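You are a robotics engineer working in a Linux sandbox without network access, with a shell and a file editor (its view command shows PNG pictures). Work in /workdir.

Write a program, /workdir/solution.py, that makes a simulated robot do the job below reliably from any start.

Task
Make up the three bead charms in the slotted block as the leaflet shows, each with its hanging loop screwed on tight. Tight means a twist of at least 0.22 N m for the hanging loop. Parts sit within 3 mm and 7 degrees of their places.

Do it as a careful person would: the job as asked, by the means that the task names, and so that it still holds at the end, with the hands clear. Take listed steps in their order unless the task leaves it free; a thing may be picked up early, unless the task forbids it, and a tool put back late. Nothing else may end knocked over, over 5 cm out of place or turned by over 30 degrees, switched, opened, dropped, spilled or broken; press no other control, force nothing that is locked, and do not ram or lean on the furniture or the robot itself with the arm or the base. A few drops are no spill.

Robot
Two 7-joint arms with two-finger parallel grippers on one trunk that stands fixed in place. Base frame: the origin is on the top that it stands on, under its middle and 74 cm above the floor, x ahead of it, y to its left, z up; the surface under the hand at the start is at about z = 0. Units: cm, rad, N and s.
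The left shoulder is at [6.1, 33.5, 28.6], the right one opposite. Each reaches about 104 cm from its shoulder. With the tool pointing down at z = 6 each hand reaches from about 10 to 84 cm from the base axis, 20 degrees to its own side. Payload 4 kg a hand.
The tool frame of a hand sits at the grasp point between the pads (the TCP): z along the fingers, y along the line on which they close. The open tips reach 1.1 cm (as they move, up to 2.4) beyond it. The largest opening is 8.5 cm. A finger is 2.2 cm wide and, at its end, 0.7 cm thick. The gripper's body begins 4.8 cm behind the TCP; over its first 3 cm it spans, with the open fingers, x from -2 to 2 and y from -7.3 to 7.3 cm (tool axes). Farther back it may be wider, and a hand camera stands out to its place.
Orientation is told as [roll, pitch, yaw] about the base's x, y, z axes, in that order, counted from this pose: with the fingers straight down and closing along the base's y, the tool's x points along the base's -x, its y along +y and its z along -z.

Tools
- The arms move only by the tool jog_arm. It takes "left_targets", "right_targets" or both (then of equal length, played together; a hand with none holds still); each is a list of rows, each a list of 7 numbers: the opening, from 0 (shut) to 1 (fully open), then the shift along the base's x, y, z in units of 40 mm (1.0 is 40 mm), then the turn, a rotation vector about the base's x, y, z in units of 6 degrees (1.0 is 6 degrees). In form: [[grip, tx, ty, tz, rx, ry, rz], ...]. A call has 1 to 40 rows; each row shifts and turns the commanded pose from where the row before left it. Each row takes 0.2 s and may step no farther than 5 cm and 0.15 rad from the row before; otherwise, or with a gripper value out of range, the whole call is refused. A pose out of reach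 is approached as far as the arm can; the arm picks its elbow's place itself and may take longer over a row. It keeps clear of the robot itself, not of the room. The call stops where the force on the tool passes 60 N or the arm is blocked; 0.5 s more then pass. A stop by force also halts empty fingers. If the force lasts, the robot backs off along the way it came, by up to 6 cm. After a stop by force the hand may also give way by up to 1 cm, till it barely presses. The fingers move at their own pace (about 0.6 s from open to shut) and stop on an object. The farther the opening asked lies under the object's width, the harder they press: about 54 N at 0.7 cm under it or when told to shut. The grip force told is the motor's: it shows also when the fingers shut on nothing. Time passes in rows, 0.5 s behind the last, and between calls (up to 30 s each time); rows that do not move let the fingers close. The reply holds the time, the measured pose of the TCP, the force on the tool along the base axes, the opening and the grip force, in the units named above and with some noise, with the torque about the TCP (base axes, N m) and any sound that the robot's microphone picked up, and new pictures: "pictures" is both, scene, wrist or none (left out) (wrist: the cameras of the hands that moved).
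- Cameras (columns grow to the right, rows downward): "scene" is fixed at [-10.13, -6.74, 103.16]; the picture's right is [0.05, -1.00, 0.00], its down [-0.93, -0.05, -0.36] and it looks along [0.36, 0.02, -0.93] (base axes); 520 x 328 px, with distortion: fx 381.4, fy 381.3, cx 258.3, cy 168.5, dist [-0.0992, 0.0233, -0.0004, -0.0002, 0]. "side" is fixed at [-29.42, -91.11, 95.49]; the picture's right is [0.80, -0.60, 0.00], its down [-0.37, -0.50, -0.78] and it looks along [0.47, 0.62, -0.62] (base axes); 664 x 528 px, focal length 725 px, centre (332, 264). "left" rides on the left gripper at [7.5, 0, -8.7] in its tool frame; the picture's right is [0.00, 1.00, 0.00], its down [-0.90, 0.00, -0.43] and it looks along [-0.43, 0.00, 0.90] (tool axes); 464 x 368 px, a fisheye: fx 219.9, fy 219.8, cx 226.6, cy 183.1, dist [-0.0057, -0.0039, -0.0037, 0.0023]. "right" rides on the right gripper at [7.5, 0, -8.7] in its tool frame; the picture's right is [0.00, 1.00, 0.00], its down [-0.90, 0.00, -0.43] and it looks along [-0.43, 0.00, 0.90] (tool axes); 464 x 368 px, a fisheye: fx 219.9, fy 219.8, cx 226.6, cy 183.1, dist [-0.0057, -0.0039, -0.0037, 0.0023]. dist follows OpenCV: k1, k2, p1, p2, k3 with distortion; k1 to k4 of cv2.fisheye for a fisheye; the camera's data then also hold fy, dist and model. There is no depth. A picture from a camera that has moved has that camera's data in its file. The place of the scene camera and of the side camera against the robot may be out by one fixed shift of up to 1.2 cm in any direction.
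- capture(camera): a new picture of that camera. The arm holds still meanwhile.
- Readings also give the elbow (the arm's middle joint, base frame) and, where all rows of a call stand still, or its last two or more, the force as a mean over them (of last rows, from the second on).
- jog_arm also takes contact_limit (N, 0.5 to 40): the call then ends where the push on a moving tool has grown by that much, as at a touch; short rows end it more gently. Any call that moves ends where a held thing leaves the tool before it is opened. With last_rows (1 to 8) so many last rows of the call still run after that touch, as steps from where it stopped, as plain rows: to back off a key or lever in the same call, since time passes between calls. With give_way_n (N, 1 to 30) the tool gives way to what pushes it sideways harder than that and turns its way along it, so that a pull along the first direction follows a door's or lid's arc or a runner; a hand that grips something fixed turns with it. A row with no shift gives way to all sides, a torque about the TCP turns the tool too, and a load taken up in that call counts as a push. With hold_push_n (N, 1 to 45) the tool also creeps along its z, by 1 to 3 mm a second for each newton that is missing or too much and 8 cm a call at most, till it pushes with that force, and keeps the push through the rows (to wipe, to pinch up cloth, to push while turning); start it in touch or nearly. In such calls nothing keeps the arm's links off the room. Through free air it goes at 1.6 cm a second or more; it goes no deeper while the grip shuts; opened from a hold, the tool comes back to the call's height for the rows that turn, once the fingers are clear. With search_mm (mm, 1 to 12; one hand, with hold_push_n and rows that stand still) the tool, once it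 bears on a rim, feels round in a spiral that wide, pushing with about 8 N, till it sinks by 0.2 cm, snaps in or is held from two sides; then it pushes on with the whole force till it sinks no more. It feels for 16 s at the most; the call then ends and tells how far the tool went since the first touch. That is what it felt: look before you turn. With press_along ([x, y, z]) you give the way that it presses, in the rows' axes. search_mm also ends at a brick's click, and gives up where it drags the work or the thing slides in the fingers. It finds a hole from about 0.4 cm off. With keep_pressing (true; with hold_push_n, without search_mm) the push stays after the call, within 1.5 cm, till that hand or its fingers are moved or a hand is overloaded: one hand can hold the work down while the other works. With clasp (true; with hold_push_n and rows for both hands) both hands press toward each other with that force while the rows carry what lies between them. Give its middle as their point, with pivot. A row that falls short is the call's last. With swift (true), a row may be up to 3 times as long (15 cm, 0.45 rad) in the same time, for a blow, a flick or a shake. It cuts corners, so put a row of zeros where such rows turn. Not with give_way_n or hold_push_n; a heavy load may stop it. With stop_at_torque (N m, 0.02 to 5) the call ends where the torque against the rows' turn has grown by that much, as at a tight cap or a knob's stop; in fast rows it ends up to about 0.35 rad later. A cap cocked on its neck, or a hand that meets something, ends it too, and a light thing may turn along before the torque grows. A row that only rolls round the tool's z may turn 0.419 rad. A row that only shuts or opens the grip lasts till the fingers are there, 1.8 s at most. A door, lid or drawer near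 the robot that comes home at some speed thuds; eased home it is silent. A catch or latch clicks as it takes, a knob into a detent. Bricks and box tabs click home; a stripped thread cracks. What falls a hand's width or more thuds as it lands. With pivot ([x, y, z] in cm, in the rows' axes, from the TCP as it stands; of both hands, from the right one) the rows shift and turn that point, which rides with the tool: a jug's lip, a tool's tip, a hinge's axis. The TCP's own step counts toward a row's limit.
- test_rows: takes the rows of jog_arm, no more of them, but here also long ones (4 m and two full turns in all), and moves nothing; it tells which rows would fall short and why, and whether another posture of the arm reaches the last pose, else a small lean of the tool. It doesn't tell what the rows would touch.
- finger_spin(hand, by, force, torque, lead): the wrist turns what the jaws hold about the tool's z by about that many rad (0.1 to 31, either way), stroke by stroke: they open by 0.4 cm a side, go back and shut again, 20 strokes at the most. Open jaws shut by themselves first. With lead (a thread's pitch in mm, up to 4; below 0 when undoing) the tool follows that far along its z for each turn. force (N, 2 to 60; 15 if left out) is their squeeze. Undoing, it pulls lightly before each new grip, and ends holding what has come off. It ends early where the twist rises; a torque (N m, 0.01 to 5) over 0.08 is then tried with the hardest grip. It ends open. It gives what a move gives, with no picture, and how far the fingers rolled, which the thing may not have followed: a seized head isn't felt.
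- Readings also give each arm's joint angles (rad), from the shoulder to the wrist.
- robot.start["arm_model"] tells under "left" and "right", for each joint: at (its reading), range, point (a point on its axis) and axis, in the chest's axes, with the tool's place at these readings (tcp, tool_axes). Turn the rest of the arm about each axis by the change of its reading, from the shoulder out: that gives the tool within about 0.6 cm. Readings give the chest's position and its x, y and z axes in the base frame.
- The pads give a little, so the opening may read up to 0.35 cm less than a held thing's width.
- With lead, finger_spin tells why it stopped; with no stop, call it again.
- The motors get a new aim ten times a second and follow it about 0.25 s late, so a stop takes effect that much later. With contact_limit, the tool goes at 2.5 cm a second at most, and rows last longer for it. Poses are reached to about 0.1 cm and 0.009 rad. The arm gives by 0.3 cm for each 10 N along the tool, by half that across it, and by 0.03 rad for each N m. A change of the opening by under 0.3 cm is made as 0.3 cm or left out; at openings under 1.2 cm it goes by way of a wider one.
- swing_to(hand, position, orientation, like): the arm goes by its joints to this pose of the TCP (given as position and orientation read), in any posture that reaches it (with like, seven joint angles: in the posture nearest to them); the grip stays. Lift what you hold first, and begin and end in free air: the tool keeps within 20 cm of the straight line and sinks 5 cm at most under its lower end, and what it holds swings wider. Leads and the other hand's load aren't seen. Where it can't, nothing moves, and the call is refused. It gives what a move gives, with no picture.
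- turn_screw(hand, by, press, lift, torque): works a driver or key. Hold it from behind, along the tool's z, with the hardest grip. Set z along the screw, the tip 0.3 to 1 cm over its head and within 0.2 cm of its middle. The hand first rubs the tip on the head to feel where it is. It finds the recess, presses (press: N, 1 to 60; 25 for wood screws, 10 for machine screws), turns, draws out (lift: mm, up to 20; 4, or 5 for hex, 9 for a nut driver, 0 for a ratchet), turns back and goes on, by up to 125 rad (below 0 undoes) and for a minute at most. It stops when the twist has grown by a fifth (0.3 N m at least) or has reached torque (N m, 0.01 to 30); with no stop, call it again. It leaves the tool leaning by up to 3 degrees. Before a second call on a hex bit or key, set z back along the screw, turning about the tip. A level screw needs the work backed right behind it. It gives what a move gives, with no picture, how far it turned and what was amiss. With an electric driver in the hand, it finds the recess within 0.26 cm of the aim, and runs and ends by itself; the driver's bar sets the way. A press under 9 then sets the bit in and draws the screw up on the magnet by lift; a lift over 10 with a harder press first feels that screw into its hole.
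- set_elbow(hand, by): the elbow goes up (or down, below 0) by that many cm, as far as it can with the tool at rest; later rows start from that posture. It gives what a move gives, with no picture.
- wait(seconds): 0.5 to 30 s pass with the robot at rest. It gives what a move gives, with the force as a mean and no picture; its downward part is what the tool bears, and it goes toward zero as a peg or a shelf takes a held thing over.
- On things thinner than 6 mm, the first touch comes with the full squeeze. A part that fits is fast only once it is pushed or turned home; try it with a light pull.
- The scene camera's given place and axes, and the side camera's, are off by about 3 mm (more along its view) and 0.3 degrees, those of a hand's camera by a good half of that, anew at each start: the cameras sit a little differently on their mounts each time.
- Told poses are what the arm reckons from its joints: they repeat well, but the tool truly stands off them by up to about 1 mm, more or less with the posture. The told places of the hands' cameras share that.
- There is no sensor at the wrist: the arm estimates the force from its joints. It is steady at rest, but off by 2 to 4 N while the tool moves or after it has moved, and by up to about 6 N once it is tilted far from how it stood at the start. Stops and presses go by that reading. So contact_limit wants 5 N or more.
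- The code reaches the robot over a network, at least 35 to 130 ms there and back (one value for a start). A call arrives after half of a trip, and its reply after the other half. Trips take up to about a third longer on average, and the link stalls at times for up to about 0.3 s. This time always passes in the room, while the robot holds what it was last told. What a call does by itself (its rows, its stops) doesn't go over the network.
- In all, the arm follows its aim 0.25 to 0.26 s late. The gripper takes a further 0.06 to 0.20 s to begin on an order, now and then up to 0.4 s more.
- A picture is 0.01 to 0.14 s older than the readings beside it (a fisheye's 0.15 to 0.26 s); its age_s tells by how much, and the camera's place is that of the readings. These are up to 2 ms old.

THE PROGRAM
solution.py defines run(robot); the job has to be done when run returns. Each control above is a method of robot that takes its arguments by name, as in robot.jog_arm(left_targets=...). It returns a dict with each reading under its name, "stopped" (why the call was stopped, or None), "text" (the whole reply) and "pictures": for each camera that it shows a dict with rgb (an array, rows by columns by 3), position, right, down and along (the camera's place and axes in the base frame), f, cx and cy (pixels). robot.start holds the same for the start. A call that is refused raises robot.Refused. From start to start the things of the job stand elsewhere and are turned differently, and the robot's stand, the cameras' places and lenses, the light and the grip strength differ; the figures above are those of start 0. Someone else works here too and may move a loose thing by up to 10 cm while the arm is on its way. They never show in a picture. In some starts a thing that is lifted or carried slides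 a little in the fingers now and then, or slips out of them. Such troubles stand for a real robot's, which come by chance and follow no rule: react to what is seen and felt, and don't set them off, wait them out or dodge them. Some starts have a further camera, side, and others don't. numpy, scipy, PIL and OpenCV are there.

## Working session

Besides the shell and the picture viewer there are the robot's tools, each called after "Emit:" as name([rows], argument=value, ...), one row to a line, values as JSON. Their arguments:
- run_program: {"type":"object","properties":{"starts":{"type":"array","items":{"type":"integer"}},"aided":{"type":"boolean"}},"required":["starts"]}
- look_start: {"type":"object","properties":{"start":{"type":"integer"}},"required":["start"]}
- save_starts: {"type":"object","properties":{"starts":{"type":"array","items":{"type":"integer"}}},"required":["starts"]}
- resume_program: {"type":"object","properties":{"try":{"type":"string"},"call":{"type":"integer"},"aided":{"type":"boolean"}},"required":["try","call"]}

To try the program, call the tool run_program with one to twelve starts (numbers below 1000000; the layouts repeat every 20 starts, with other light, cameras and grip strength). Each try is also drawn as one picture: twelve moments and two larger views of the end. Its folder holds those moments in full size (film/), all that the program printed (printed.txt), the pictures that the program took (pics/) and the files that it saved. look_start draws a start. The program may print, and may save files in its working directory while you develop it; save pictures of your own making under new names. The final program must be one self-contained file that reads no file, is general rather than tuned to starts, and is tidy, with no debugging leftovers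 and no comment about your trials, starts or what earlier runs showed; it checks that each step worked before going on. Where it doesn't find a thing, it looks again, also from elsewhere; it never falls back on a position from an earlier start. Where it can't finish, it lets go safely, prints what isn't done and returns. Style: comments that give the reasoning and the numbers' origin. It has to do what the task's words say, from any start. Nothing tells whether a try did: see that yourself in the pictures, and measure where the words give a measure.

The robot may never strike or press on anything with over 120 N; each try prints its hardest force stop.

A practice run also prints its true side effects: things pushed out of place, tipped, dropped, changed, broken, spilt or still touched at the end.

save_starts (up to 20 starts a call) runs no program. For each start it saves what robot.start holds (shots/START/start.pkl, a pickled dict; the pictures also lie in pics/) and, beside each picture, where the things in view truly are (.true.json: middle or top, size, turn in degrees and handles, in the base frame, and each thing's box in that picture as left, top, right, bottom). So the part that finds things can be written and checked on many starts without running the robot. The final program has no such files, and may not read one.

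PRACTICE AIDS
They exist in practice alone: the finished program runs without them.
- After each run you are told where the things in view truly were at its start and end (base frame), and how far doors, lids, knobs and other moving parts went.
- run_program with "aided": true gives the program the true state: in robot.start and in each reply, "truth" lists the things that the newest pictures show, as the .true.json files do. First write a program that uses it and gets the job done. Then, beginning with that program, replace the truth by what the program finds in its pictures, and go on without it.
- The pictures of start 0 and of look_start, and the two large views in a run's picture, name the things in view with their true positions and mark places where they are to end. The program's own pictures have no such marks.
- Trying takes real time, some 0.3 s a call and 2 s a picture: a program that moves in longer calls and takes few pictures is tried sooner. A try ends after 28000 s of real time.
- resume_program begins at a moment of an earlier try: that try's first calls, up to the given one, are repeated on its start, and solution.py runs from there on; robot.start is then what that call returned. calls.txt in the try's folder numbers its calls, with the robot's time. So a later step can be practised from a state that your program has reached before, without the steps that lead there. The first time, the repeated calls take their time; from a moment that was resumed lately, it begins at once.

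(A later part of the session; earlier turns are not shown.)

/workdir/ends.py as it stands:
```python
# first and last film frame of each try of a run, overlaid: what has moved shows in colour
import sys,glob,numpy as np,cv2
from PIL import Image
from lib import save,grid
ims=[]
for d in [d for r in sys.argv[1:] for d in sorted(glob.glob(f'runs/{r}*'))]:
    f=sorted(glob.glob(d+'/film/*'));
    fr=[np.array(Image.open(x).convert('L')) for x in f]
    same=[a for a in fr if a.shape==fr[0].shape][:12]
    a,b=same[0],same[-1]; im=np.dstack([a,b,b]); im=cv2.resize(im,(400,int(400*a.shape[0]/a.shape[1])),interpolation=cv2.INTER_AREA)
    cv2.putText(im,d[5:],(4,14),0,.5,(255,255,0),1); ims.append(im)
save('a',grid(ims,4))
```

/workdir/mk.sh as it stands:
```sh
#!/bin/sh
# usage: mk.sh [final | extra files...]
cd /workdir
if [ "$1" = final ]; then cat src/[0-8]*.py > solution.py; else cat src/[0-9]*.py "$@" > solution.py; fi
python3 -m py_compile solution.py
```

Emit:
run_program(starts=[0,4,6,10,11,13,17], aided=true)

```text
start 0: the program ran to its end; ended at 785 s after 376 calls; force stops 0; side effects: none; picture: runs/035_start0/film.png
truly, at the start (base frame, cm): charm bar middle [32.0, 32.3, 2.2], turned -89.0 degrees; dark wooden bead middle [26.7, -22.6, 1.2], turned 160.0 degrees; confetti bead middle [21.2, -17.8, 1.8], turned -180.0 degrees; spacer disc middle [32.2, -27.4, 1.0], turned -160.0 degrees; confetti bead middle [21.2, -32.2, 1.8], turned -140.0 degrees; charm bar middle [32.0, 26.4, 2.2], turned -89.0 degrees; dark wooden bead middle [21.2, -27.4, 1.2], turned -150.0 degrees; confetti bead middle [32.2, -22.6, 1.8], turned -130.0 degrees; spacer disc middle [26.7, -17.8, 1.0], turned -110.0 degrees; confetti bead middle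 [26.7, -32.2, 1.8], turned -90.0 degrees; charm bar middle [32.1, 20.6, 2.2], turned -89.0 degrees; dark wooden bead middle [32.2, -32.2, 1.2], turned -100.0 degrees; confetti bead middle [26.7, -27.4, 1.8], turned -80.0 degrees; spacer disc middle [21.2, -22.6, 1.0], turned -60.0 degrees; confetti bead middle [32.2, -17.8, 1.8], turned -40.0 degrees; hanging loop middle [23.3, 32.1, 1.9], turned -64.0 degrees
truly, at the end (base frame, cm): charm bar middle [32.0, 32.3, 2.2], turned -89.0 degrees; dark wooden bead middle [26.6, -22.5, 1.2], turned 160.0 degrees; confetti bead middle [17.0, 1.0, 1.3], turned -167.0 degrees; spacer disc middle [32.1, -27.3, 1.0], turned -160.0 degrees; confetti bead middle [21.2, -32.2, 1.8], turned -140.0 degrees; charm bar middle [32.0, 26.4, 2.2], turned -89.0 degrees; dark wooden bead middle [21.1, -27.4, 1.2], turned -150.0 degrees; confetti bead middle [32.1, -22.5, 1.8], turned -130.0 degrees; spacer disc middle [26.6, -17.7, 1.0], turned -110.0 degrees; confetti bead middle [26.7, -32.1, 1.8], turned -90.0 degrees; charm bar middle [32.1, 20.6, 2.2], turned -89.0 degrees; dark wooden bead middle [32.2, -32.1, 1.2], turned -100.0 degrees; confetti bead middle [17.0, 7.1, 1.3], turned -109.0 degrees; spacer disc middle [21.1, -22.6, 1.0], turned -60.0 degrees; confetti bead middle [17.0, -5.0, 1.3], turned -33.0 degrees; hanging loop middle [23.3, 32.1, 1.9], turned -64.0 degrees
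Charm 1, orange: toppled on purpose.
Charm 1, orange: it has to be put down upright and within reach.
Charm 1, orange: the jaws did not get it.
Charm 1, orange: it has to be pushed clear first.
Charm 2, pink: toppled on purpose.
Charm 3, teal: toppled on purpose.
Charm 3, teal: it has to be put down upright and within reach.
orange:4/342s pink:3/132s teal:4/215s
All three charms are made up, with their loops screwed on tight.
sim 785.0 real 757 views 35 0 []

start 4: the program ran to its end; ended at 753 s after 373 calls; force stops 0; side effects: none; picture: runs/035_start4/film.png
truly, at the start (base frame, cm): charm bar middle [29.7, 44.0, 2.2], turned -87.0 degrees; dark wooden bead middle [26.7, -12.6, 1.2], turned 160.0 degrees; confetti bead middle [21.2, -7.8, 1.8], turned -180.0 degrees; spacer disc middle [32.2, -17.4, 1.0], turned -160.0 degrees; confetti bead middle [22.3, -33.8, 1.3], turned 161.0 degrees; charm bar middle [30.1, 38.2, 2.2], turned -87.0 degrees; dark wooden bead middle [22.8, -16.7, 1.2], turned 169.0 degrees; confetti bead middle [32.2, -12.6, 1.8], turned -130.0 degrees; spacer disc middle [26.7, -7.8, 1.0], turned -110.0 degrees; confetti bead middle [26.7, -22.2, 1.8], turned -90.0 degrees; charm bar middle [30.4, 32.4, 2.2], turned -87.0 degrees; dark wooden bead middle [32.2, -22.2, 1.2], turned -100.0 degrees; confetti bead middle [26.7, -17.4, 1.8], turned -80.0 degrees; spacer disc middle [21.2, -12.6, 1.0], turned -60.0 degrees; confetti bead middle [32.2, -7.8, 1.8], turned -40.0 degrees; hanging loop middle [21.1, 43.5, 1.9], turned -62.0 degrees
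truly, at the end (base frame, cm): charm bar middle [29.7, 44.0, 2.2], turned -87.0 degrees; dark wooden bead middle [26.7, -12.5, 1.2], turned 160.0 degrees; confetti bead middle [17.0, 11.1, 1.3], turned -132.0 degrees; spacer disc middle [32.2, -17.4, 1.0], turned -160.0 degrees; confetti bead middle [22.3, -33.8, 1.3], turned 161.0 degrees; charm bar middle [30.1, 38.2, 2.2], turned -87.0 degrees; dark wooden bead middle [22.8, -16.6, 1.2], turned 169.0 degrees; confetti bead middle [32.2, -12.6, 1.8], turned -130.0 degrees; spacer disc middle [26.7, -7.7, 1.0], turned -110.0 degrees; confetti bead middle [26.6, -22.1, 1.8], turned -90.0 degrees; charm bar middle [30.4, 32.4, 2.2], turned -87.0 degrees; dark wooden bead middle [32.1, -22.2, 1.2], turned -100.0 degrees; confetti bead middle [17.0, 17.1, 1.3], turned -110.0 degrees; spacer disc middle [21.2, -12.5, 1.0], turned -60.0 degrees; confetti bead middle [17.1, 5.4, 1.3], turned 146.0 degrees; hanging loop middle [21.1, 43.5, 1.9], turned -62.0 degrees
Charm 1, orange: toppled on purpose.
Charm 1, orange: it has to be put down upright and within reach.
Charm 2, pink: toppled on purpose.
Charm 2, pink: it has to be put down upright and within reach.
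Charm 3, teal: toppled on purpose.
Charm 3, teal: it has to be put down upright and within reach.
orange:4/224s pink:2/187s teal:2/239s
All three charms are made up, with their loops screwed on tight.
sim 752.8 real 742 views 34 0 []

start 6: the program ran to its end; ended at 290 s after 149 calls; force stops 0; side effects: none; picture: runs/035_start6/film.png
truly, at the start (base frame, cm): charm bar middle [36.3, 23.7, 2.2], turned -93.0 degrees; dark wooden bead middle [31.7, -32.6, 1.2], turned 160.0 degrees; confetti bead middle [26.2, -27.8, 1.8], turned -180.0 degrees; spacer disc middle [37.2, -37.4, 1.0], turned -160.0 degrees; confetti bead middle [26.2, -42.2, 1.8], turned -140.0 degrees; charm bar middle [35.9, 17.8, 2.2], turned -93.0 degrees; dark wooden bead middle [26.2, -37.4, 1.2], turned -150.0 degrees; confetti bead middle [37.2, -32.6, 1.8], turned -130.0 degrees; spacer disc middle [31.7, -27.8, 1.0], turned -110.0 degrees; confetti bead middle [31.7, -42.2, 1.8], turned -90.0 degrees; charm bar middle [35.6, 12.0, 2.2], turned -93.0 degrees; dark wooden bead middle [37.2, -42.2, 1.2], turned -100.0 degrees; confetti bead middle [31.7, -37.4, 1.8], turned -80.0 degrees; spacer disc middle [26.2, -32.6, 1.0], turned -60.0 degrees; confetti bead middle [37.2, -27.8, 1.8], turned -40.0 degrees; hanging loop middle [27.6, 24.1, 1.9], turned -68.0 degrees
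truly, at the end (base frame, cm): charm bar middle [36.3, 23.7, 2.2], turned -93.0 degrees; dark wooden bead middle [31.7, -32.6, 1.2], turned 160.0 degrees; confetti bead middle [26.2, -27.8, 1.8], turned -180.0 degrees; spacer disc middle [37.2, -37.4, 1.0], turned -160.0 degrees; confetti bead middle [26.2, -42.2, 1.8], turned -140.0 degrees; charm bar middle [35.9, 17.8, 2.2], turned -93.0 degrees; dark wooden bead middle [26.2, -37.4, 1.2], turned -150.0 degrees; confetti bead middle [37.2, -32.6, 1.8], turned -130.0 degrees; spacer disc middle [31.7, -27.8, 1.0], turned -110.0 degrees; confetti bead middle [31.7, -42.2, 1.8], turned -90.0 degrees; charm bar middle [35.6, 12.0, 2.2], turned -93.0 degrees; dark wooden bead middle [37.2, -42.2, 1.2], turned -100.0 degrees; confetti bead middle [31.7, -37.4, 1.8], turned -80.0 degrees; spacer disc middle [26.2, -32.6, 1.0], turned -60.0 degrees; confetti bead middle [19.7, 1.0, 1.3], turned -21.0 degrees; hanging loop middle [27.6, 24.1, 1.9], turned -68.0 degrees
Charm 1, orange: toppled on purpose.
Charm 1, orange: it has to be put down upright and within reach.
r_step
    self.travel(arm,shifted(hand,4*Z)); self.let_go(arm,shifted(hand,-0.3*Z),arm.opening+1)
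                    ~~~~~~~^^^^^^^^^^
  File "solution.py", line 95, in shifted
    return Pose(pose.at + by, pose.axes)
                ^^^^^^^
AttributeError: 'NoneType' object has no attribute 'at'

sim 290.0 real 289 views 18 2 ['119s Setback orange1: toppled on purpose', '192s Setback orange1: it has to be put down upright and within reach']

start 10: the program ran to its end; ended at 320 s after 150 calls; force stops 0; side effects: none; picture: runs/035_start10/film.png
truly, at the start (base frame, cm): charm bar middle [35.4, 22.1, 2.2], turned -88.0 degrees; dark wooden bead middle [31.7, -32.6, 1.2], turned 160.0 degrees; confetti bead middle [26.2, -27.8, 1.8], turned -180.0 degrees; spacer disc middle [37.2, -37.4, 1.0], turned -160.0 degrees; confetti bead middle [26.2, -42.2, 1.8], turned -140.0 degrees; charm bar middle [35.5, 16.2, 2.2], turned -88.0 degrees; dark wooden bead middle [26.2, -37.4, 1.2], turned -150.0 degrees; confetti bead middle [37.2, -32.6, 1.8], turned -130.0 degrees; spacer disc middle [31.7, -27.8, 1.0], turned -110.0 degrees; confetti bead middle [31.7, -42.2, 1.8], turned -90.0 degrees; charm bar middle [35.7, 10.4, 2.2], turned -88.0 degrees; dark wooden bead middle [37.2, -42.2, 1.2], turned -100.0 degrees; confetti bead middle [31.7, -37.4, 1.8], turned -80.0 degrees; spacer disc middle [26.2, -32.6, 1.0], turned -60.0 degrees; confetti bead middle [37.2, -27.8, 1.8], turned -40.0 degrees; hanging loop middle [26.7, 21.8, 1.9], turned -63.0 degrees
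truly, at the end (base frame, cm): charm bar middle [35.4, 22.1, 2.2], turned -88.0 degrees; dark wooden bead middle [31.7, -32.6, 1.2], turned 160.0 degrees; confetti bead middle [26.2, -27.8, 1.8], turned -180.0 degrees; spacer disc middle [37.2, -37.4, 1.0], turned -160.0 degrees; confetti bead middle [26.2, -42.2, 1.8], turned -140.0 degrees; charm bar middle [35.5, 16.2, 2.2], turned -88.0 degrees; dark wooden bead middle [26.2, -37.4, 1.2], turned -150.0 degrees; confetti bead middle [37.2, -32.6, 1.8], turned -130.0 degrees; spacer disc middle [31.7, -27.8, 1.0], turned -110.0 degrees; confetti bead middle [31.7, -42.2, 1.8], turned -90.0 degrees; charm bar middle [35.7, 10.4, 2.2], turned -88.0 degrees; dark wooden bead middle [37.2, -42.2, 1.2], turned -100.0 degrees; confetti bead middle [31.7, -37.4, 1.8], turned -80.0 degrees; spacer disc middle [26.2, -32.6, 1.0], turned -60.0 degrees; confetti bead middle [19.7, -1.0, 1.3], turned -82.0 degrees; hanging loop middle [26.7, 21.8, 1.9], turned -63.0 degrees
Charm 1, orange: toppled on purpose.
Charm 1, orange: it has to be put down upright and within reach.
r_step
    self.travel(arm,shifted(hand,4*Z)); self.let_go(arm,shifted(hand,-0.3*Z),arm.opening+1)
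                    ~~~~~~~^^^^^^^^^^
  File "solution.py", line 95, in shifted
    return Pose(pose.at + by, pose.axes)
                ^^^^^^^
AttributeError: 'NoneType' object has no attribute 'at'

sim 319.9 real 326 views 18 2 ['132s Setback orange1: toppled on purpose', '214s Setback orange1: it has to be put down upright and within reach']

start 11: the program ran to its end; ended at 822 s after 381 calls; force stops 0; side effects: none; picture: runs/035_start11/film.png
truly, at the start (base frame, cm): charm bar middle [30.7, 33.8, 2.2], turned -85.0 degrees; dark wooden bead middle [27.2, -23.1, 1.2], turned 160.0 degrees; confetti bead middle [21.7, -18.3, 1.8], turned -180.0 degrees; spacer disc middle [32.7, -27.8, 1.0], turned -160.0 degrees; confetti bead middle [21.7, -32.7, 1.8], turned -140.0 degrees; charm bar middle [31.3, 28.0, 2.2], turned -85.0 degrees; dark wooden bead middle [21.7, -27.9, 1.2], turned -150.0 degrees; confetti bead middle [32.7, -23.0, 1.8], turned -130.0 degrees; spacer disc middle [27.2, -18.3, 1.0], turned -110.0 degrees; confetti bead middle [27.2, -32.7, 1.8], turned -90.0 degrees; charm bar middle [31.8, 22.1, 2.2], turned -85.0 degrees; dark wooden bead middle [32.7, -32.6, 1.2], turned -100.0 degrees; confetti bead middle [27.2, -27.9, 1.8], turned -80.0 degrees; spacer disc middle [21.7, -23.1, 1.0], turned -60.0 degrees; confetti bead middle [32.7, -18.2, 1.8], turned -40.0 degrees; hanging loop middle [22.1, 32.9, 1.9], turned -60.0 degrees
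truly, at the end (base frame, cm): charm bar middle [30.7, 33.8, 2.2], turned -85.0 degrees; dark wooden bead middle [27.2, -23.1, 1.2], turned 160.0 degrees; confetti bead middle [17.1, 1.1, 1.3], turned -83.0 degrees; spacer disc middle [32.7, -27.8, 1.0], turned -160.0 degrees; confetti bead middle [21.7, -32.7, 1.8], turned -140.0 degrees; charm bar middle [31.3, 28.0, 2.2], turned -85.0 degrees; dark wooden bead middle [21.7, -27.9, 1.2], turned -150.0 degrees; confetti bead middle [32.7, -23.0, 1.8], turned -130.0 degrees; spacer disc middle [27.2, -18.3, 1.0], turned -110.0 degrees; confetti bead middle [27.2, -32.7, 1.8], turned -90.0 degrees; charm bar middle [31.8, 22.1, 2.2], turned -85.0 degrees; dark wooden bead middle [32.7, -32.6, 1.2], turned -100.0 degrees; confetti bead middle [17.0, 7.0, 1.3], turned 40.0 degrees; spacer disc middle [21.7, -23.1, 1.0], turned -60.0 degrees; confetti bead middle [17.1, -4.9, 1.3], turned -126.0 degrees; hanging loop middle [22.1, 32.9, 1.9], turned -60.0 degrees
Charm 1, orange: toppled on purpose.
Charm 1, orange: it has to be put down upright and within reach.
Charm 2, pink: toppled on purpose.
Charm 2, pink: it has to be put down upright and within reach.
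Charm 3, teal: toppled on purpose.
Charm 3, teal: it has to be put down upright and within reach.
orange:2/245s pink:4/218s teal:2/261s
All three charms are made up, with their loops screwed on tight.
sim 821.9 real 802 views 35 0 []

start 13: the program ran to its end; ended at 870 s after 384 calls; force stops 0; side effects: none; picture: runs/035_start13/film.png
truly, at the start (base frame, cm): charm bar middle [32.3, 36.1, 2.2], turned -97.0 degrees; dark wooden bead middle [26.7, -17.6, 1.2], turned 160.0 degrees; confetti bead middle [21.2, -12.8, 1.8], turned -180.0 degrees; spacer disc middle [32.2, -22.4, 1.0], turned -160.0 degrees; confetti bead middle [21.2, -27.2, 1.8], turned -140.0 degrees; charm bar middle [31.6, 30.3, 2.2], turned -97.0 degrees; dark wooden bead middle [21.2, -22.4, 1.2], turned -150.0 degrees; confetti bead middle [32.2, -17.6, 1.8], turned -130.0 degrees; spacer disc middle [26.7, -12.8, 1.0], turned -110.0 degrees; confetti bead middle [26.7, -27.2, 1.8], turned -90.0 degrees; charm bar middle [30.9, 24.5, 2.2], turned -97.0 degrees; dark wooden bead middle [32.2, -27.2, 1.2], turned -100.0 degrees; confetti bead middle [26.7, -22.4, 1.8], turned -80.0 degrees; spacer disc middle [21.2, -17.6, 1.0], turned -60.0 degrees; confetti bead middle [32.2, -12.8, 1.8], turned -40.0 degrees; hanging loop middle [23.7, 37.1, 1.9], turned -72.0 degrees
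truly, at the end (base frame, cm): charm bar middle [32.3, 36.1, 2.2], turned -97.0 degrees; dark wooden bead middle [26.9, -17.7, 1.2], turned 160.0 degrees; confetti bead middle [17.0, 6.1, 1.3], turned 34.0 degrees; spacer disc middle [32.4, -22.5, 1.0], turned -160.0 degrees; confetti bead middle [21.5, -27.4, 1.8], turned -140.0 degrees; charm bar middle [31.6, 30.3, 2.2], turned -97.0 degrees; dark wooden bead middle [21.4, -22.6, 1.2], turned -150.0 degrees; confetti bead middle [32.5, -17.8, 1.8], turned -130.0 degrees; spacer disc middle [26.9, -12.9, 1.0], turned -110.0 degrees; confetti bead middle [27.0, -27.4, 1.8], turned -90.0 degrees; charm bar middle [30.9, 24.5, 2.2], turned -97.0 degrees; dark wooden bead middle [32.4, -27.3, 1.2], turned -100.0 degrees; confetti bead middle [17.0, 12.0, 1.3], turned 19.0 degrees; spacer disc middle [21.4, -17.7, 1.0], turned -60.0 degrees; confetti bead middle [17.0, 0.2, 1.3], turned 135.0 degrees; hanging loop middle [23.7, 37.1, 1.9], turned -72.0 degrees
Charm 1, orange: toppled on purpose.
Charm 1, orange: it has to be put down upright and within reach.
Charm 2, pink: toppled on purpose.
Charm 2, pink: it has to be put down upright and within reach.
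Charm 3, teal: toppled on purpose.
Charm 3, teal: it has to be put down upright and within reach.
orange:2/230s pink:2/249s teal:2/290s
All three charms are made up, with their loops screwed on tight.
sim 870.1 real 844 views 35 0 []

start 17: the program ran to its end; ended at 1168 s after 506 calls; force stops 0; side effects: none; picture: runs/035_start17/film.png
truly, at the start (base frame, cm): charm bar middle [31.1, 26.4, 2.2], turned -95.0 degrees; dark wooden bead middle [26.7, -27.6, 1.2], turned 160.0 degrees; confetti bead middle [21.2, -22.8, 1.8], turned -180.0 degrees; spacer disc middle [32.2, -32.4, 1.0], turned -160.0 degrees; confetti bead middle [22.0, -46.9, 1.3], turned -12.0 degrees; charm bar middle [30.6, 20.6, 2.2], turned -95.0 degrees; dark wooden bead middle [21.8, -34.5, 1.2], turned -28.0 degrees; confetti bead middle [32.2, -27.6, 1.8], turned -130.0 degrees; spacer disc middle [26.7, -22.8, 1.0], turned -110.0 degrees; confetti bead middle [26.7, -37.2, 1.8], turned -90.0 degrees; charm bar middle [30.1, 14.8, 2.2], turned -95.0 degrees; dark wooden bead middle [32.2, -37.2, 1.2], turned -100.0 degrees; confetti bead middle [26.7, -32.4, 1.8], turned -80.0 degrees; spacer disc middle [21.2, -27.6, 1.0], turned -60.0 degrees; confetti bead middle [32.2, -22.8, 1.8], turned -40.0 degrees; hanging loop middle [22.4, 27.0, 1.9], turned -70.0 degrees
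truly, at the end (base frame, cm): charm bar middle [31.1, 26.4, 2.2], turned -95.0 degrees; dark wooden bead middle [26.7, -27.7, 1.2], turned 160.0 degrees; confetti bead middle [16.9, -4.2, 1.3], turned 84.0 degrees; spacer disc middle [32.2, -32.5, 1.0], turned -160.0 degrees; confetti bead middle [22.0, -46.9, 1.3], turned -12.0 degrees; dark wooden bead middle [21.8, -34.6, 1.2], turned -28.0 degrees; confetti bead middle [32.2, -27.7, 1.8], turned -130.0 degrees; spacer disc middle [26.7, -22.9, 1.0], turned -110.0 degrees; confetti bead middle [26.7, -37.3, 1.8], turned -90.0 degrees; charm bar middle [30.1, 14.8, 2.2], turned -95.0 degrees; dark wooden bead middle [32.2, -37.3, 1.2], turned -100.0 degrees; confetti bead middle [17.0, 1.8, 1.3], turned -7.0 degrees; spacer disc middle [21.2, -27.7, 1.0], turned -60.0 degrees; confetti bead middle [17.0, -10.1, 1.3], turned -100.0 degrees; hanging loop middle [22.4, 27.0, 1.9], turned -70.0 degrees; hanging loop middle [22.0, 21.2, 1.9], turned -45.0 degrees
Charm 1, orange: toppled on purpose.
Charm 1, orange: it has to be put down upright and within reach.
Charm 2, pink: toppled on purpose.
Charm 2, pink: it has to be put down upright and within reach.
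Charm 2, pink: the jaws did not get it.
Charm 2, pink: it has to be put down upright and within reach.
Charm 2, pink: it has to be put down upright and within reach.
Charm 3, teal: toppled on purpose.
Charm 3, teal: it has to be put down upright and within reach.
orange:2/241s pink:5/533s teal:2/290s
All three charms are made up, with their loops screwed on tight.
sim 1167.9 real 1072 views 47 0 []
```

```bash
cd /workdir; python3 ends.py 035; grep -v "swung\|beads \|round\|hole \|look " runs/035_start13/log.txt | cut -c1-210 | head -60; echo; grep -v "swung\|beads \|look " runs/035_start0/log.txt | cut -c1-210 | sed -n 1,50p
```

```text
[61s v5] calibrate left True <[27.66  6.06 -0.01] z[0.0, 0.0, 1.0] h0>
[93s v9] calibrate right True <[27.67  6.   -0.01] z[0.0, 0.0, 1.0] h-0>
[93s v9] ===== orange1 74r
[110s v11] found orange <[ 32.12 -12.77   2.17] z[0.0, 0.0, 1.0] h0> true-est [ 0.08 -0.03 -0.37] tilt 0 yaw -40.0
[110s v11] grip (array([-120.,    0.,    0.]), 'open', 3.6, 'room', 0.4, 'floor', np.float64(0.5), 'w', 2.7)
[119s v11]    ! fetch/feel/send r [ 32.05 -12.74   2.8 ] [-120.   -0.   -0.] q[ 34  34  -5 128   8  19  14] F[1.8 1.1 2.3] o3.48 stopped in row 12 (right hand): CONTACT
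[120s v11]    ! fetch/feel/send r [ 32.09 -12.75   2.8 ] [-120.   -0.   -0.] q[ 34  34  -5 128   8  19  14] F[1.2 1.2 1.6] o3.48 stopped in row 2 (right hand): CONTACT
[125s v11]    shut fetch/lift 2.64
[126s v11] lifted r [ 32.07 -12.84   7.4 ] [-120.    0.    1.] q[ 33  26  -6 127   7  27  15] F[-0.5  0.4 -0.6] o2.64 held <[0.1  0.   1.57] z[0.0, 0.01, -1.0] h-120> true-est [ 0.07  0.06 -0.03] tilt 0 yaw -40
[126s v11] !!! Setback _far_run/_far_step toppled on purpose
[144s v12] free spot [ 56.   -60.94   0.  ]
[171s v12]    ! let_go/feel/send r [ 54.77 -60.62   2.36] [165.  51.   0.] q[ -18   58   30  128 -147   65  155] F[1.3 0.4 0.7] o2.64 stopped in row 19 (right hand): CONTACT
[173s v12]    ! let_go/feel/send r [ 54.76 -60.61   2.36] [165.  51.   0.] q[ -18   58   30  128 -146   65  155] F[0.8 1.1 1. ] o2.64 stopped in row 3 (right hand): CONTACT
[175s v12] let go r [ 54.72 -60.65   6.37] [165.  51.   0.] q[ -17   51   32  129 -142   60  153] F[ 1.4  1.1 -1.7] o3.6
[200s v14]    axis [-0.6   0.19  0.78] 1.94
[200s v14] found orange <[ 56.25 -61.04   1.3 ] z[-0.6, 0.19, 0.78] h-198> true-est [0.05 0.04 0.  ] tilt 42 yaw -113.0
[200s v14] grip (array([-10., -18.,   0.]), 'open', 4.2, 'room', 5.02, 'floor', np.float64(0.0), 'w', 2.7)
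[224s v14]    ! fetch/feel/send r [ 55.81 -60.97   2.45] [-10. -18.  -0.] q[ -36   46   -3  100  -16   18 -142] F[1.  1.3 2. ] o4.2 stopped in row 13 (right hand): CONTACT
[225s v14]    ! fetch/feel/send r [ 55.83 -60.99   2.46] [-10. -18.   0.] q[ -35   46   -3   99  -16   19 -142] F[0.4 1.5 2.6] o4.2 stopped in row 2 (right hand): CONTACT
[230s v14]    shut fetch/lift 2.67
[231s v14] lifted r [ 55.82 -60.92   6.91] [-10. -18.   0.] q[ -34   41   -1   98  -16   26 -143] F[ 1.   1.3 -1.8] o2.67 held <[-0.05  0.    1.55] z[0.36, 0.09, -0.93] h-172> true-est [ 0.06  0.   -0.05] tilt 
[231s v14] !!! Setback _far_run/_far_step/fetch it has to be put down upright and within reach
[256s v15] free spot [15.  7.  0.]
[271s v15]    ! let_go/feel/send r [14.89  6.6   2.88] [-105.   18.    0.] q[ 80  35   3 132   7  -6 -10] F[0.5 0.3 2. ] o2.67 stopped in row 21 (right hand): CONTACT
[272s v15]    ! let_go/feel/send r [14.88  6.6   2.88] [-105.   18.    0.] q[ 80  35   3 133   7  -6 -10] F[0.4 0.7 1.8] o2.67 stopped in row 2 (right hand): CONTACT
[274s v15] let go r [14.93  6.59  6.83] [-105.   18.    0.] q[ 78  28   1 131   7   3 -10] F[ 0.9 -0.2 -0.7] o3.69
[284s v17] found orange <[14.95  6.83  2.17] z[0.0, 0.0, 1.0] h0> true-est [-0.05  0.07 -0.87] tilt 0 yaw 150.0
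[284s v17] grip (array([-100.,    0.,    0.]), 'open', 3.6, 'room', 4.5, 'floor', np.float64(0.0), 'w', 2.7)
[294s v17]    ! fetch/feel/send r [14.96  6.8   2.3 ] [-100.    0.   -0.] q[ 74  39  -4 114   5  27  -2] F[0.9 1.5 3.2] o3.69 stopped in row 14 (right hand): CONTACT
[295s v17]    ! fetch/feel/send r [14.95  6.81  2.3 ] [-100.    0.   -0.] q[ 74  39  -4 114   5  27  -2] F[0.5 1.2 2. ] o3.69 stopped in row 2 (right hand): CONTACT
[300s v17]    shut fetch/lift 2.67
[301s v17] lifted r [14.94  6.87  6.84] [-100.   -0.   -0.] q[ 74  34  -5 112   5  35  -1] F[ 1.8  0.5 -0.5] o2.67 held <[-0.04  0.    1.5 ] z[-0.0, -0.0, -1.0] h-100> true-est [ 0.07  0.07 -0.04] tilt 0 yaw 15
[320s v17]    ! let_go/feel/send r [16.98  0.11  2.79] [-115.   -0.   -0.] q[ 70  35  -1 125   2  21  -8] F[0.2 0.7 2.7] o2.67 stopped in row 22 (right hand): CONTACT
[322s v17]    ! let_go/feel/send r [16.99  0.13  2.79] [-115.   -0.   -0.] q[ 70  35  -1 125   2  21  -8] F[0.8 1.3 2.1] o2.67 stopped in row 2 (right hand): CONTACT
[324s v17] let go r [17.    0.11  6.78] [-115.    0.   -0.] q[ 70  29  -2 123   2  28  -8] F[-0.5 -0.1 -0.8] o3.69
[324s v17] ===== pink2 332r
[345s v19] found pink <[ 21.18 -12.83   2.17] z[0.0, 0.0, 1.0] h0> true-est [ 0.02  0.03 -0.37] tilt 0 yaw 180.0
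[345s v19] grip (array([-130.,    0.,    0.]), 'open', 3.6, 'room', 0.3, 'floor', np.float64(0.5), 'w', 2.7)
[365s v19]    ! fetch/feel/send r [ 21.2  -12.91   2.78] [-130.   -0.   -0.] q[ 50  30  -3 142  11   8 -13] F[0.2 1.5 2.6] o3.69 stopped in row 13 (right hand): CONTACT
[366s v19]    ! fetch/feel/send r [ 21.2  -12.87   2.83] [-130.    0.    0.] q[ 50  30  -3 142  11   8 -14] F[0.  2.1 1.3] o3.75 stopped in row 2 (right hand): CONTACT
[371s v19]    shut fetch/lift 2.67
[372s v19] lifted r [ 21.26 -12.81   7.37] [-130.    0.    0.] q[ 47  21  -8 140   8  20 -12] F[ 1.3  0.9 -0.7] o2.67 held <[-0.03  0.    1.48] z[0.0, 0.0, -1.0] h-130> true-est [-0.04  0.03 -0.09] tilt 0 yaw 1
[372s v19] !!! Setback _far_run/_far_step toppled on purpose
[390s v20] free spot [ 56.   -60.94   0.  ]
[418s v20]    ! let_go/feel/send r [ 54.94 -60.64   2.38] [165.  51.   0.] q[ -19   58   28  128 -147   64  156] F[-0.3  0.9  2.1] o2.67 stopped in row 20 (right hand): CONTACT
[419s v20]    ! let_go/feel/send r [ 54.95 -60.66   2.38] [165.  51.   0.] q[ -19   58   28  128 -147   64  156] F[-0.2  0.6  1.7] o2.67 stopped in row 3 (right hand): CONTACT
[421s v20] let go r [ 54.85 -60.64   6.39] [165.  51.   0.] q[ -18   51   30  129 -142   59  153] F[ 1.8  1.2 -2.3] o3.72
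[447s v22]    axis [-0.7   0.07  0.71] 2.13
[447s v22] found pink <[ 56.25 -61.19   1.3 ] z[-0.7, 0.07, 0.71] h-186> true-est [-0.05 -0.01  0.  ] tilt 42 yaw 104.0
[447s v22] grip (array([-10., -18.,   0.]), 'open', 4.2, 'room', 7.0, 'floor', np.float64(0.0), 'w', 2.7)
[474s v22]    ! fetch/feel/send r [ 55.75 -61.09   2.46] [-10. -18.  -0.] q[ -35   46   -3   99  -15   19 -142] F[-0.1  0.9  1.7] o4.23 stopped in row 2 (right hand): CONTACT
[478s v22]    shut fetch/lift 2.67
[480s v22] lifted r [ 55.86 -61.08   6.92] [-10. -18.   0.] q[ -34   41   -1   98  -16   25 -143] F[ 1.2  2.2 -1.5] o2.67 held <[0.03 0.   1.53] z[0.45, -0.04, -0.89] h-184> true-est [-0.01 -0.05 -0.06] tilt 43
[480s v22] !!! Setback _far_run/_far_step/fetch it has to be put down upright and within reach
[504s v23] free spot [15.  7.  0.]
[520s v23]    ! let_go/feel/send r [15.02  6.27  2.69] [-90.  27.   0.] q[ 42  46 -39 140 -34 -30  59] F[0.6 2.1 1.5] o2.64 stopped in row 19 (right hand): CONTACT
[521s v23]    ! let_go/feel/send r [15.01  6.28  2.69] [-90.  27.   0.] q[ 42  46 -39 140 -34 -30  59] F[0.5 1.8 1.2] o2.64 stopped in row 3 (right hand): CONTACT
[523s v23] let go r [15.    6.26  6.73] [-90.  27.   0.] q[ 43  36 -37 139 -38 -19  60] F[-0.1  1.1 -1. ] o3.72
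[533s v25] found pink <[14.88  7.16  2.17] z[0.0, 0.0, 1.0] h0> true-est [ 0.02  0.04 -0.87] tilt 0 yaw 34.0
[533s v25] grip (array([-100.,    0.,    0.]), 'open', 3.6, 'room', 3.9, 'floor', np.float64(0.0), 'w', 2.7)

[57s v5] calibrate left True <[27.68  1.01 -0.03] z[0.0, 0.0, 1.0] h0>
[89s v9] calibrate right True <[27.67  1.   -0.01] z[0.0, 0.0, 1.0] h0>
[89s v9] ===== orange1 73r
[105s v11]    round 0.44
[105s v11]    hole examine_bead [-0.15  0.03  0.  ] 0.43
[105s v11] found orange <[ 32.1  -17.8    2.17] z[0.0, 0.0, 1.0] h0> true-est [ 0.1  -0.   -0.37] tilt 0 yaw -40.0
[105s v11] grip (array([-120.,    0.,    0.]), 'open', 3.6, 'room', 0.4, 'floor', np.float64(0.5), 'w', 2.7)
[114s v11]    ! fetch/feel/send r [ 32.13 -17.83   2.81] [-120.   -0.    0.] q[ 28  32  -3 133   7  14  23] F[0.8 0.3 0.7] o3.47 stopped in row 13 (right hand): CONTACT
[115s v11]    ! fetch/feel/send r [ 32.15 -17.83   2.81] [-120.   -0.    0.] q[ 28  32  -3 133   7  14  23] F[-0.1 -0.2 -0.2] o3.47 stopped in row 2 (right hand): CONTACT
[120s v11]    shut fetch/lift 2.65
[121s v11] lifted r [ 32.08 -17.71   7.37] [-120.   -0.   -0.] q[ 26  25  -5 131   5  25  24] F[ 0.1  0.5 -2.5] o2.65 held <[0.  0.  1.5] z[-0.0, -0.0, -1.0] h-120> true-est [ 0.02  0.01 -0.07] tilt 1 yaw -41.0
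[121s v11] !!! Setback _far_run/_far_step toppled on purpose
[139s v12] free spot [ 56.   -65.99   0.  ]
[166s v12]    ! let_go/feel/send r [ 54.88 -65.72   2.35] [165.  51.   0.] q[ -29   56   23  122 -140   58  158] F[ 0.4 -0.5 -1.4] o2.65 stopped in row 20 (right hand): CONTACT
[167s v12]    ! let_go/feel/send r [ 54.87 -65.72   2.35] [165.  51.   0.] q[ -29   56   23  122 -140   58  158] F[ 0.3 -0.7 -1.9] o2.65 stopped in row 3 (right hand): CONTACT
[170s v12] let go r [ 54.85 -65.66   6.26] [165.  51.   0.] q[ -29   50   24  123 -136   54  154] F[ 2.2 -2.  -4.5] o3.59
[194s v14]    round 0.18
[194s v14]    hole examine_bead [-0.51  0.2   0.  ] 0.28
[194s v14]    axis [-0.6   0.19  0.78] 1.86
[194s v14] found orange <[ 56.25 -66.04   1.3 ] z[-0.6, 0.19, 0.78] h-198> true-est [ 0.05 -0.06  0.  ] tilt 42 yaw -114.0
[194s v14] grip (array([-10., -18.,   0.]), 'open', 4.2, 'room', 7.0, 'floor', np.float64(0.0), 'w', 2.7)
[223s v14]    ! fetch/feel/send r [ 55.81 -65.95   2.42] [-10. -18.  -0.] q[ -39   49   -3   93  -16   24 -139] F[ 0.4 -0.4 -0.4] o4.21 stopped in row 2 (right hand): CONTACT
[228s v14]    shut fetch/lift 2.69
[229s v14] lifted r [ 55.81 -65.93   6.81] [-10. -18.  -0.] q[ -38   44   -1   92  -16   29 -139] F[ 1.4 -0.7 -3.4] o2.69 held <[0.08 0.   1.53] z[0.35, 0.09, -0.93] h-172> true-est [ 0.   -0.   -0.03] tilt 42 
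[229s v14] !!! Setback _far_run/_far_step/fetch it has to be put down upright and within reach
[240s v14]    SLID confetti bead [ 0.1  -0.03 -0.24] tilt 20 yaw 9.00 at [16.4, -59.2, 18.7] r [ 16.31 -59.04  20.02] [111.   0.   0.] q[-67   5   1 124   0  52   0] F[ 0.8 -0.8 -1.8] o2.65
[253s v15] free spot [15.    5.01  0.  ]
[272s v15]    ! let_go/feel/send r [15.55  4.72  2.6 ] [-30.  21.  -0.] q[ 51  40 -11 120 -35  24 123] F[0.8 0.9 0.5] o2.65 stopped in row 20 (right hand): CONTACT
[274s v15]    ! let_go/feel/send r [15.55  4.7   2.6 ] [-30.  21.   0.] q[ 51  40 -11 120 -35  24 123] F[0.2 0.4 0.5] o2.65 stopped in row 3 (right hand): CONTACT
[276s v15] let go r [15.53  4.67  6.59] [-30.  21.   0.] q[ 52  34  -9 119 -32  31 119] F[-0.1 -0.6 -1.6] o3.67
[294s v17]    round 0.17
[294s v17]    hole examine_bead [-0.16  0.05  0.  ] 0.48
[294s v17] found orange <[14.87  5.04  2.17] z[0.0, 0.0, 1.0] h0> true-est [ 0.13 -0.04 -0.87] tilt 0 yaw -132.0
[294s v17] grip (array([-100.,    0.,    0.]), 'open', 3.6, 'room', 7.0, 'floor', np.float64(0.0), 'w', 2.7)
[304s v17]    ! fetch/feel/send r [14.96  5.1   2.31] [-100.    0.   -1.] q[ 76  38  -1 117  -1  25   4] F[-0.1  0.3  0. ] o3.67 stopped in row 13 (right hand): CONTACT
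[305s v17]    ! fetch/feel/send r [14.93  5.12  2.32] [-100.    0.    0.] q[ 77  38   0 117   0  25   3] F[-0.1 -1.1 -1.6] o3.39 stopped in row 2 (right hand): CONTACT
[310s v17]    shut fetch/lift 0.00
[311s v17] !!! Setback _far_step/fetch/lift the jaws did not get it
[322s v19]    round 0.17
[322s v19]    hole examine_bead [-0.09  0.13  0.  ] 0.50
[322s v19] found orange <[9.15 0.57 2.17] z[0.0, 0.0, 1.0] h0> true-est [ 0.05 -0.07 -0.87] tilt 0 yaw -132.0
[322s v19] grip None
[348s v19] SWEPT r [ 9.47 -0.05  2.66] [-180.   -6.    0.] q[ 76  34  -4 127 -11  20 -69] F[-0.2 -0.1 -0.2] o0.0
[348s v19] !!! Setback _far_run/_far_step/fetch it has to be pushed clear first
[373s v21]    round 0.24
[373s v21]    hole examine_bead [0.04 0.06 0.  ] 0.45
[373s v21] found orange <[ 9.37 -2.55  2.17] z[0.0, 0.0, 1.0] h0> true-est [ 0.03 -0.05 -0.87] tilt 0 yaw -123.0
[373s v21] grip (array([160.,  -6.,   0.]), 'open', 3.6, 'room', 1.98, 'floor', np.float64(0.0), 'w', 2.7)
[399s v21]    ! fetch/feel/send r [ 9.04 -2.36  2.4 ] [160.  -6.   0.] q[ 74  34  -6 133 -12  13 -87] F[0.2 0.3 1.9] o3.59 stopped in row 14 (right hand): CONTACT
[400s v21]    ! fetch/feel/send r [ 9.05 -2.36  2.39] [160.  -6.   0.] q[ 74  34  -6 133 -12  12 -87] F[0.4 0.3 0. ] o3.59 stopped in row 2 (right hand): CONTACT
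```

View /workdir/v/a.png

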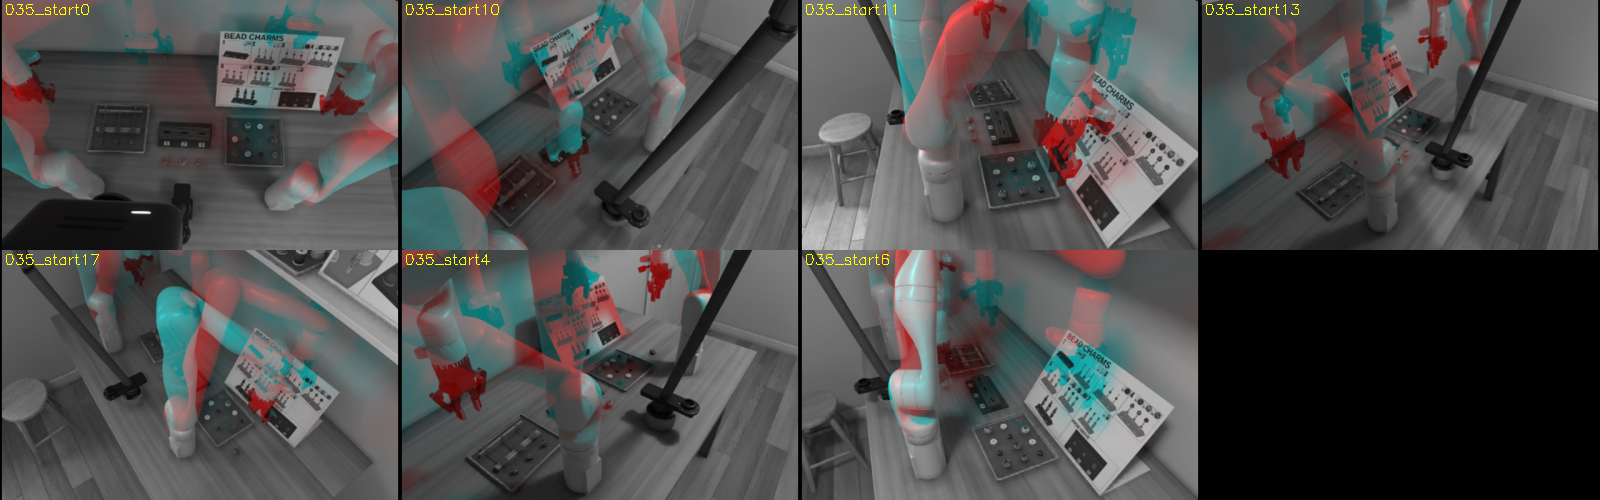

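```bash
cd /workdir; awk '/===== pink2/,/===== teal3/' runs/035_start17/log.txt | grep -v "swung\|beads \|look \|CONTACT\|round" | cut -c1-220; grep -h "   ! " runs/035_*/log.txt | grep -v CONTACT | cut -c1-260 | head; echo; grep -h "CONTACT" runs/035_*/log.txt | grep -v "fetch/feel\|let_go/feel" | cut -c1-200 | head
```

```text
[338s v17] ===== pink2 330r
[369s v19]    hole examine_bead [-0.15 -0.05  0.  ] 0.50
[369s v19] found pink <[ 21.22 -22.76   2.17] z[0.0, 0.0, 1.0] h0> true-est [-0.02 -0.04 -0.37] tilt 0 yaw -180.0
[369s v19] grip (array([-100.,  -18.,    0.]), 'open', 3.6, 'room', 0.3, 'floor', np.float64(0.5), 'w', 2.7)
[397s v19]    shut fetch/lift 2.65
[398s v19] lifted r [ 21.23 -22.75   7.45] [-100.  -18.    0.] q[ 49  24   0 140  17  33  15] F[-1.1 -0.7  0.4] o2.65 held <[0.55 0.   1.61] z[-0.31, 0.0, -0.95] h-100> true-est [-0.04 -0.07 -0.05] tilt 0 yaw -180.0
[398s v19] !!! Setback _far_run/_far_step toppled on purpose
[416s v20] free spot [ 57.   -71.04   0.  ]
[445s v20] let go r [ 55.46 -70.62   6.41] [165.  48.   0.] q[ -42   48   10  113 -127   39  153] F[-2.5 -0.8 -0.2] o3.6
[470s v22]    hole examine_bead [0. 0. 0.] 0.00
[486s v23]    axis [-0.84  0.21  0.5 ] 2.27
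[486s v23] found pink <[ 57.02 -71.16   1.3 ] z[-0.84, 0.21, 0.5] h-194> true-est [-0.02 -0.04  0.1 ] tilt 64 yaw 80.0
[486s v23] grip (array([-10., -18.,   0.]), 'open', 4.2, 'room', 7.0, 'floor', np.float64(0.0), 'w', 2.7)
[503s v23]    shut fetch/lift 2.67
[504s v23] lifted r [ 56.47 -71.06   6.96] [-10. -18.  -0.] q[ -32   48   18   84  -37   39 -121] F[-2.8 -0.7  0.4] o2.67 held <[-0.02  0.    1.58] z[0.67, 0.06, -0.74] h-176> true-est [-0.07  0.05 -0.17] tilt 64 yaw 80.
[504s v23] !!! Setback _far_run/_far_step/fetch it has to be put down upright and within reach
[526s v24] free spot [ 56.   -71.04   0.  ]
[554s v24] let go r [ 55.11 -71.49   6.64] [-150.   39.   -1.] q[-59  57  -5  76 -45  54 115] F[-1.1  1.9  3.3] o3.65
[565s v26]    hole examine_bead [-0.19 -0.03  0.  ] 0.44
[565s v26] found pink <[ 55.78 -71.05   2.17] z[0.0, 0.0, 1.0] h0> true-est [ 0.02  0.05 -0.87] tilt 0 yaw -49.0
[565s v26] grip (array([20.,  0.,  0.]), 'open', 3.6, 'room', 7.0, 'floor', np.float64(0.0), 'w', 2.7)
[597s v26]    shut fetch/lift 0.00
[598s v26] !!! Setback _far_step/fetch/lift the jaws did not get it
[621s v28]    hole examine_bead [0.53 0.56 0.  ] 0.16
[621s v28]    axis [ 0.14 -0.9   0.41] 1.01
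[621s v28] found pink <[ 57.12 -77.66   1.3 ] z[0.14, -0.9, 0.41] h-81> true-est [-0.12 -0.04  0.1 ] tilt 116 yaw 46.0
[621s v28] grip (array([120.,  21.,   0.]), 'open', 4.2, 'room', 2.04, 'floor', np.float64(0.0), 'w', 2.7)
[650s v28]    shut fetch/lift 2.73
[651s v28] lifted r [ 56.91 -77.21   6.91] [120.  21.  -0.] q[-36  50   3  78   9  33 -29] F[0.7 0.1 0.9] o2.73 held <[-0.02  0.    1.52] z[0.94, 0.33, -0.08] h-160> true-est [-0.08 -0.04 -0.09] tilt 115 yaw 47.0
[651s v28] !!! Setback _far_run/_far_step/fetch it has to be put down upright and within reach
[671s v29] free spot [15. -3.  0.]
[690s v29] let go r [15. -3.  7.] [-135.    0.   -0.] q[ 72  26  -1 130   0  24 -29] F[-2.  -2.3  0.3] o3.75
[699s v31]    hole examine_bead [-0.29  0.57  0.  ] 0.15
[725s v34]    axis [0.93 0.36 0.05] 1.24
[725s v34] found pink <[15.05 -2.82  1.3 ] z[0.93, 0.36, 0.0] h21> true-est [ 0.05 -0.07  0.1 ] tilt 90 yaw 116.0
[725s v34] grip (array([-160.,  -24.,    0.]), 'open', 4.2, 'room', 2.92, 'floor', np.float64(0.0), 'w', 2.7)
[742s v34]    shut fetch/lift 2.67
[744s v34] lifted r [15.66 -2.63  6.84] [-160.  -24.    0.] q[ 59  37   1 113 -20  51 -22] F[ 0.2 -1.9 -0.6] o2.67 held <[-0.03  0.    1.55] z[0.91, -0.02, -0.41] h-181> true-est [-0.04 -0.04 -0.04] tilt 90 yaw 116.0
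[744s v34] !!! Setback _far_run/_far_step/fetch it has to be put down upright and within reach
[764s v35] free spot [ 57.   -71.04   0.  ]
[786s v35] let go r [ 56.17 -71.87   6.28] [-135.   51.   -0.] q[-60  69  -1  56 -49  78 125] F[-2.4  1.2  2.4] o3.65
[803s v37]    hole examine_bead [-0.1  -0.01  0.  ] 0.45
[803s v37] found pink <[ 56.83 -71.34   2.17] z[0.0, 0.0, 1.0] h0> true-est [ 0.07  0.04 -0.87] tilt 180 yaw -171.0
[803s v37] grip (array([-10.,  -6.,  -0.]), 'open', 3.6, 'room', 7.0, 'floor', np.float64(0.0), 'w', 2.7)
[834s v37]    shut fetch/lift 2.67
[835s v37] lifted r [ 57.1  -71.38   6.95] [-10.  -6.   0.] q[ -38   54    1   67   -4   55 -149] F[-1.8 -0.6  1.8] o2.67 held <[0.46 0.   1.57] z[-0.1, 0.0, -0.99] h-10> true-est [ 0.09  0.03 -0.14] tilt 180 yaw -171.0
[871s v37] let go r [16.83 -4.33  6.99] [-115.   -6.    0.] q[ 67  28  -3 125   2  33  -5] F[-1.4  1.1  2.5] o3.73
[871s v37] ===== teal3 815r
[492s v23]    ! travel/cross/swing r [ 35.44 -57.02  21.07] [156.  -0.   0.] q[-38  16   1 107   0  57  16] F[ 0.3 -0.1 -0.1] o0.0 heard: thud | stopped (right hand): the held thing left the tool; the commanded pose is now the measured one
[719s v32]    ! travel/cross/swing r [ 50.06 -64.67  18.27] [-158.   19.    0.] q[-47  33  -2  88 -21  53  79] F[ 1.2 -0.9 -2.6] o0.0 heard: thud | stopped (right hand): the held thing left the tool; the commanded pose is now the measured one
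[503s v23]    ! cross/descend/send r [15.11  4.34  8.23] [-75.  27.  -0.] q[  53   27  -10  138 -110   14  151] F[0.2 0.7 0.8] o0.0 stopped in row 24 (right hand): the held thing left the tool; the commanded pose is now the measured one
[161s v12]    ! let_go/feel/send r [ 54.85 -55.71   3.74] [165.  51.   0.] q[-28  52   7 133  20 -58  -5] F[ 2.  -2.2 -0.1] o0.0 stopped in row 11 (right hand): the held thing left the tool; the commanded pose is now the measured one
```

```bash
cd /workdir; ./mk.sh final; awk 'length>120' solution.py | wc -l; python3 -m pyflakes solution.py 2>&1 | head; grep -n "open(\|pickle\|truth\|import " solution.py; cp solution.py sol_036.py; md5sum solution.py; diff sol_033.py solution.py
```

```text
0
python3.13: No module named pyflakes
6:import contextlib
7:import itertools
8:from collections import namedtuple
9:from functools import partial
11:import cv2
12:import numpy as np
13:from scipy.optimize import least_squares
14:from scipy.spatial.transform import Rotation
8e48bddeb77f7bf0cf4f99090d9a831f  solution.py
26a27
> LEAFLET_Y = (-57, 6)                # the leaflet, 42 cm wide, stands somewhere in this span; the table ends at -77
787,790c788,793
<     def drawn_in(self, pose):
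<         """An easy pose on the same bearing from the shoulder, where the hand can swing all round."""
<         out = (pose.at - self.shoulder) * (1, 1, 0)
<         return Pose(pose.at + out * (28 / np.linalg.norm(out) - 1), tool_axes(self.easy_yaw(pose.at)))
---
>     def drawn_in(self, pose, aside):
>         """An easy pose where the hand can swing all round: on the same bearing from the shoulder, or
>         `aside` degrees from it to the arm's own side."""
>         out = turn(Z, heading(pose.at - self.shoulder) + self.sign * aside) @ X
>         at = np.r_[(self.shoulder + 28 * out)[:2], pose.at[2]]
>         return Pose(at, tool_axes(self.easy_yaw(at)))
935c938,939
<         return min(np.max([0.87 * (foot + 0.57 * z - x), y - 6, -46 - y, z - 30], axis=0).min(), 36 - x.max())
---
>         gaps = 0.87 * (foot + 0.57 * z - x), LEAFLET_Y[0] - y, y - LEAFLET_Y[1], z - 30
>         return min(np.max(gaps, axis=0).min(), 36 - x.max())
959c963
<         bring the hand near the leaflet, it is drawn in first."""
---
>         bring the hand near the leaflet, it is drawn in first, and out to the side if need be."""
964,966c968,978
<         way = map(arm.pose_at, np.linspace(arm.joints, arm.swing_joints(end), 25))
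<         if min(self.room(hand, arm.asked) for hand in way) < 2 or not arm.swing(end):
<             for stop in (arm.drawn_in(arm.pose), arm.drawn_in(end), end):
---
> 
>         def room_by(stops):
>             """The least room on the way through these poses; more than 3 cm is no better."""
>             joints = np.array([arm.joints, *map(arm.swing_joints, stops)])
>             way = map(arm.pose_at, np.concatenate(np.linspace(joints[:-1], joints[1:], 25)))
>             return min(3.0, *(self.room(hand, arm.asked) for hand in way))
> 
>         if room_by([end]) < 2 or not arm.swing(end):
>             detours = ([arm.drawn_in(arm.pose, leaving), arm.drawn_in(end, arriving), end]
>                        for leaving, arriving in itertools.product((0, 35), repeat=2))
>             for stop in max(detours, key=room_by):
1144c1156
<         return (at[0] > 8 and not (x > 10.5 and -46 < y < 6) and x < 36
---
>         return (at[0] > 8 and not (x > 10.5 and LEAFLET_Y[0] < y < LEAFLET_Y[1]) and x < 36
1152c1164
<         table = [self.block.at + (x, y, 0) for x in (-11, 2, 20) for y in range(-56, 57, 16)]
---
>         table = [self.block.at + (x, y, 0) for x in (-11, 2, 20) for y in range(-72, 57, 16)]
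1253,1254c1265,1266
<     def free_spot(self, arm, area):
<         """The barest place within 6 cm of an area's middle."""
---
>     def free_spot(self, arm, area, spread):
>         """The barest place within `spread`, a vector, to either side of an area's middle."""
1258c1270
<         return min((area + y * Y for y in range(-6, 7, 2)),
---
>         return min(np.linspace(area - spread, area + spread, 7),
1404,1405c1416,1417
<         area = np.array([max(15.0, x - 13), np.clip(y, -3, 3), 0])
<         far = np.array([55.0, y + (22 if arm is self.left else -58), 0])
---
>         area, spread = np.array([max(15.0, x - 13), np.clip(y, -3, 3), 0]), 6 * Y
>         far = np.array([54.0, y + (LEAFLET_Y[1] + 16 if arm is self.left else LEAFLET_Y[0] - 10), 0])
1407,1408c1419,1420
<             area = far
<         spot = self.free_spot(arm, area)
---
>             area, spread = far, 3 * X
>         spot = self.free_spot(arm, area, spread)
```

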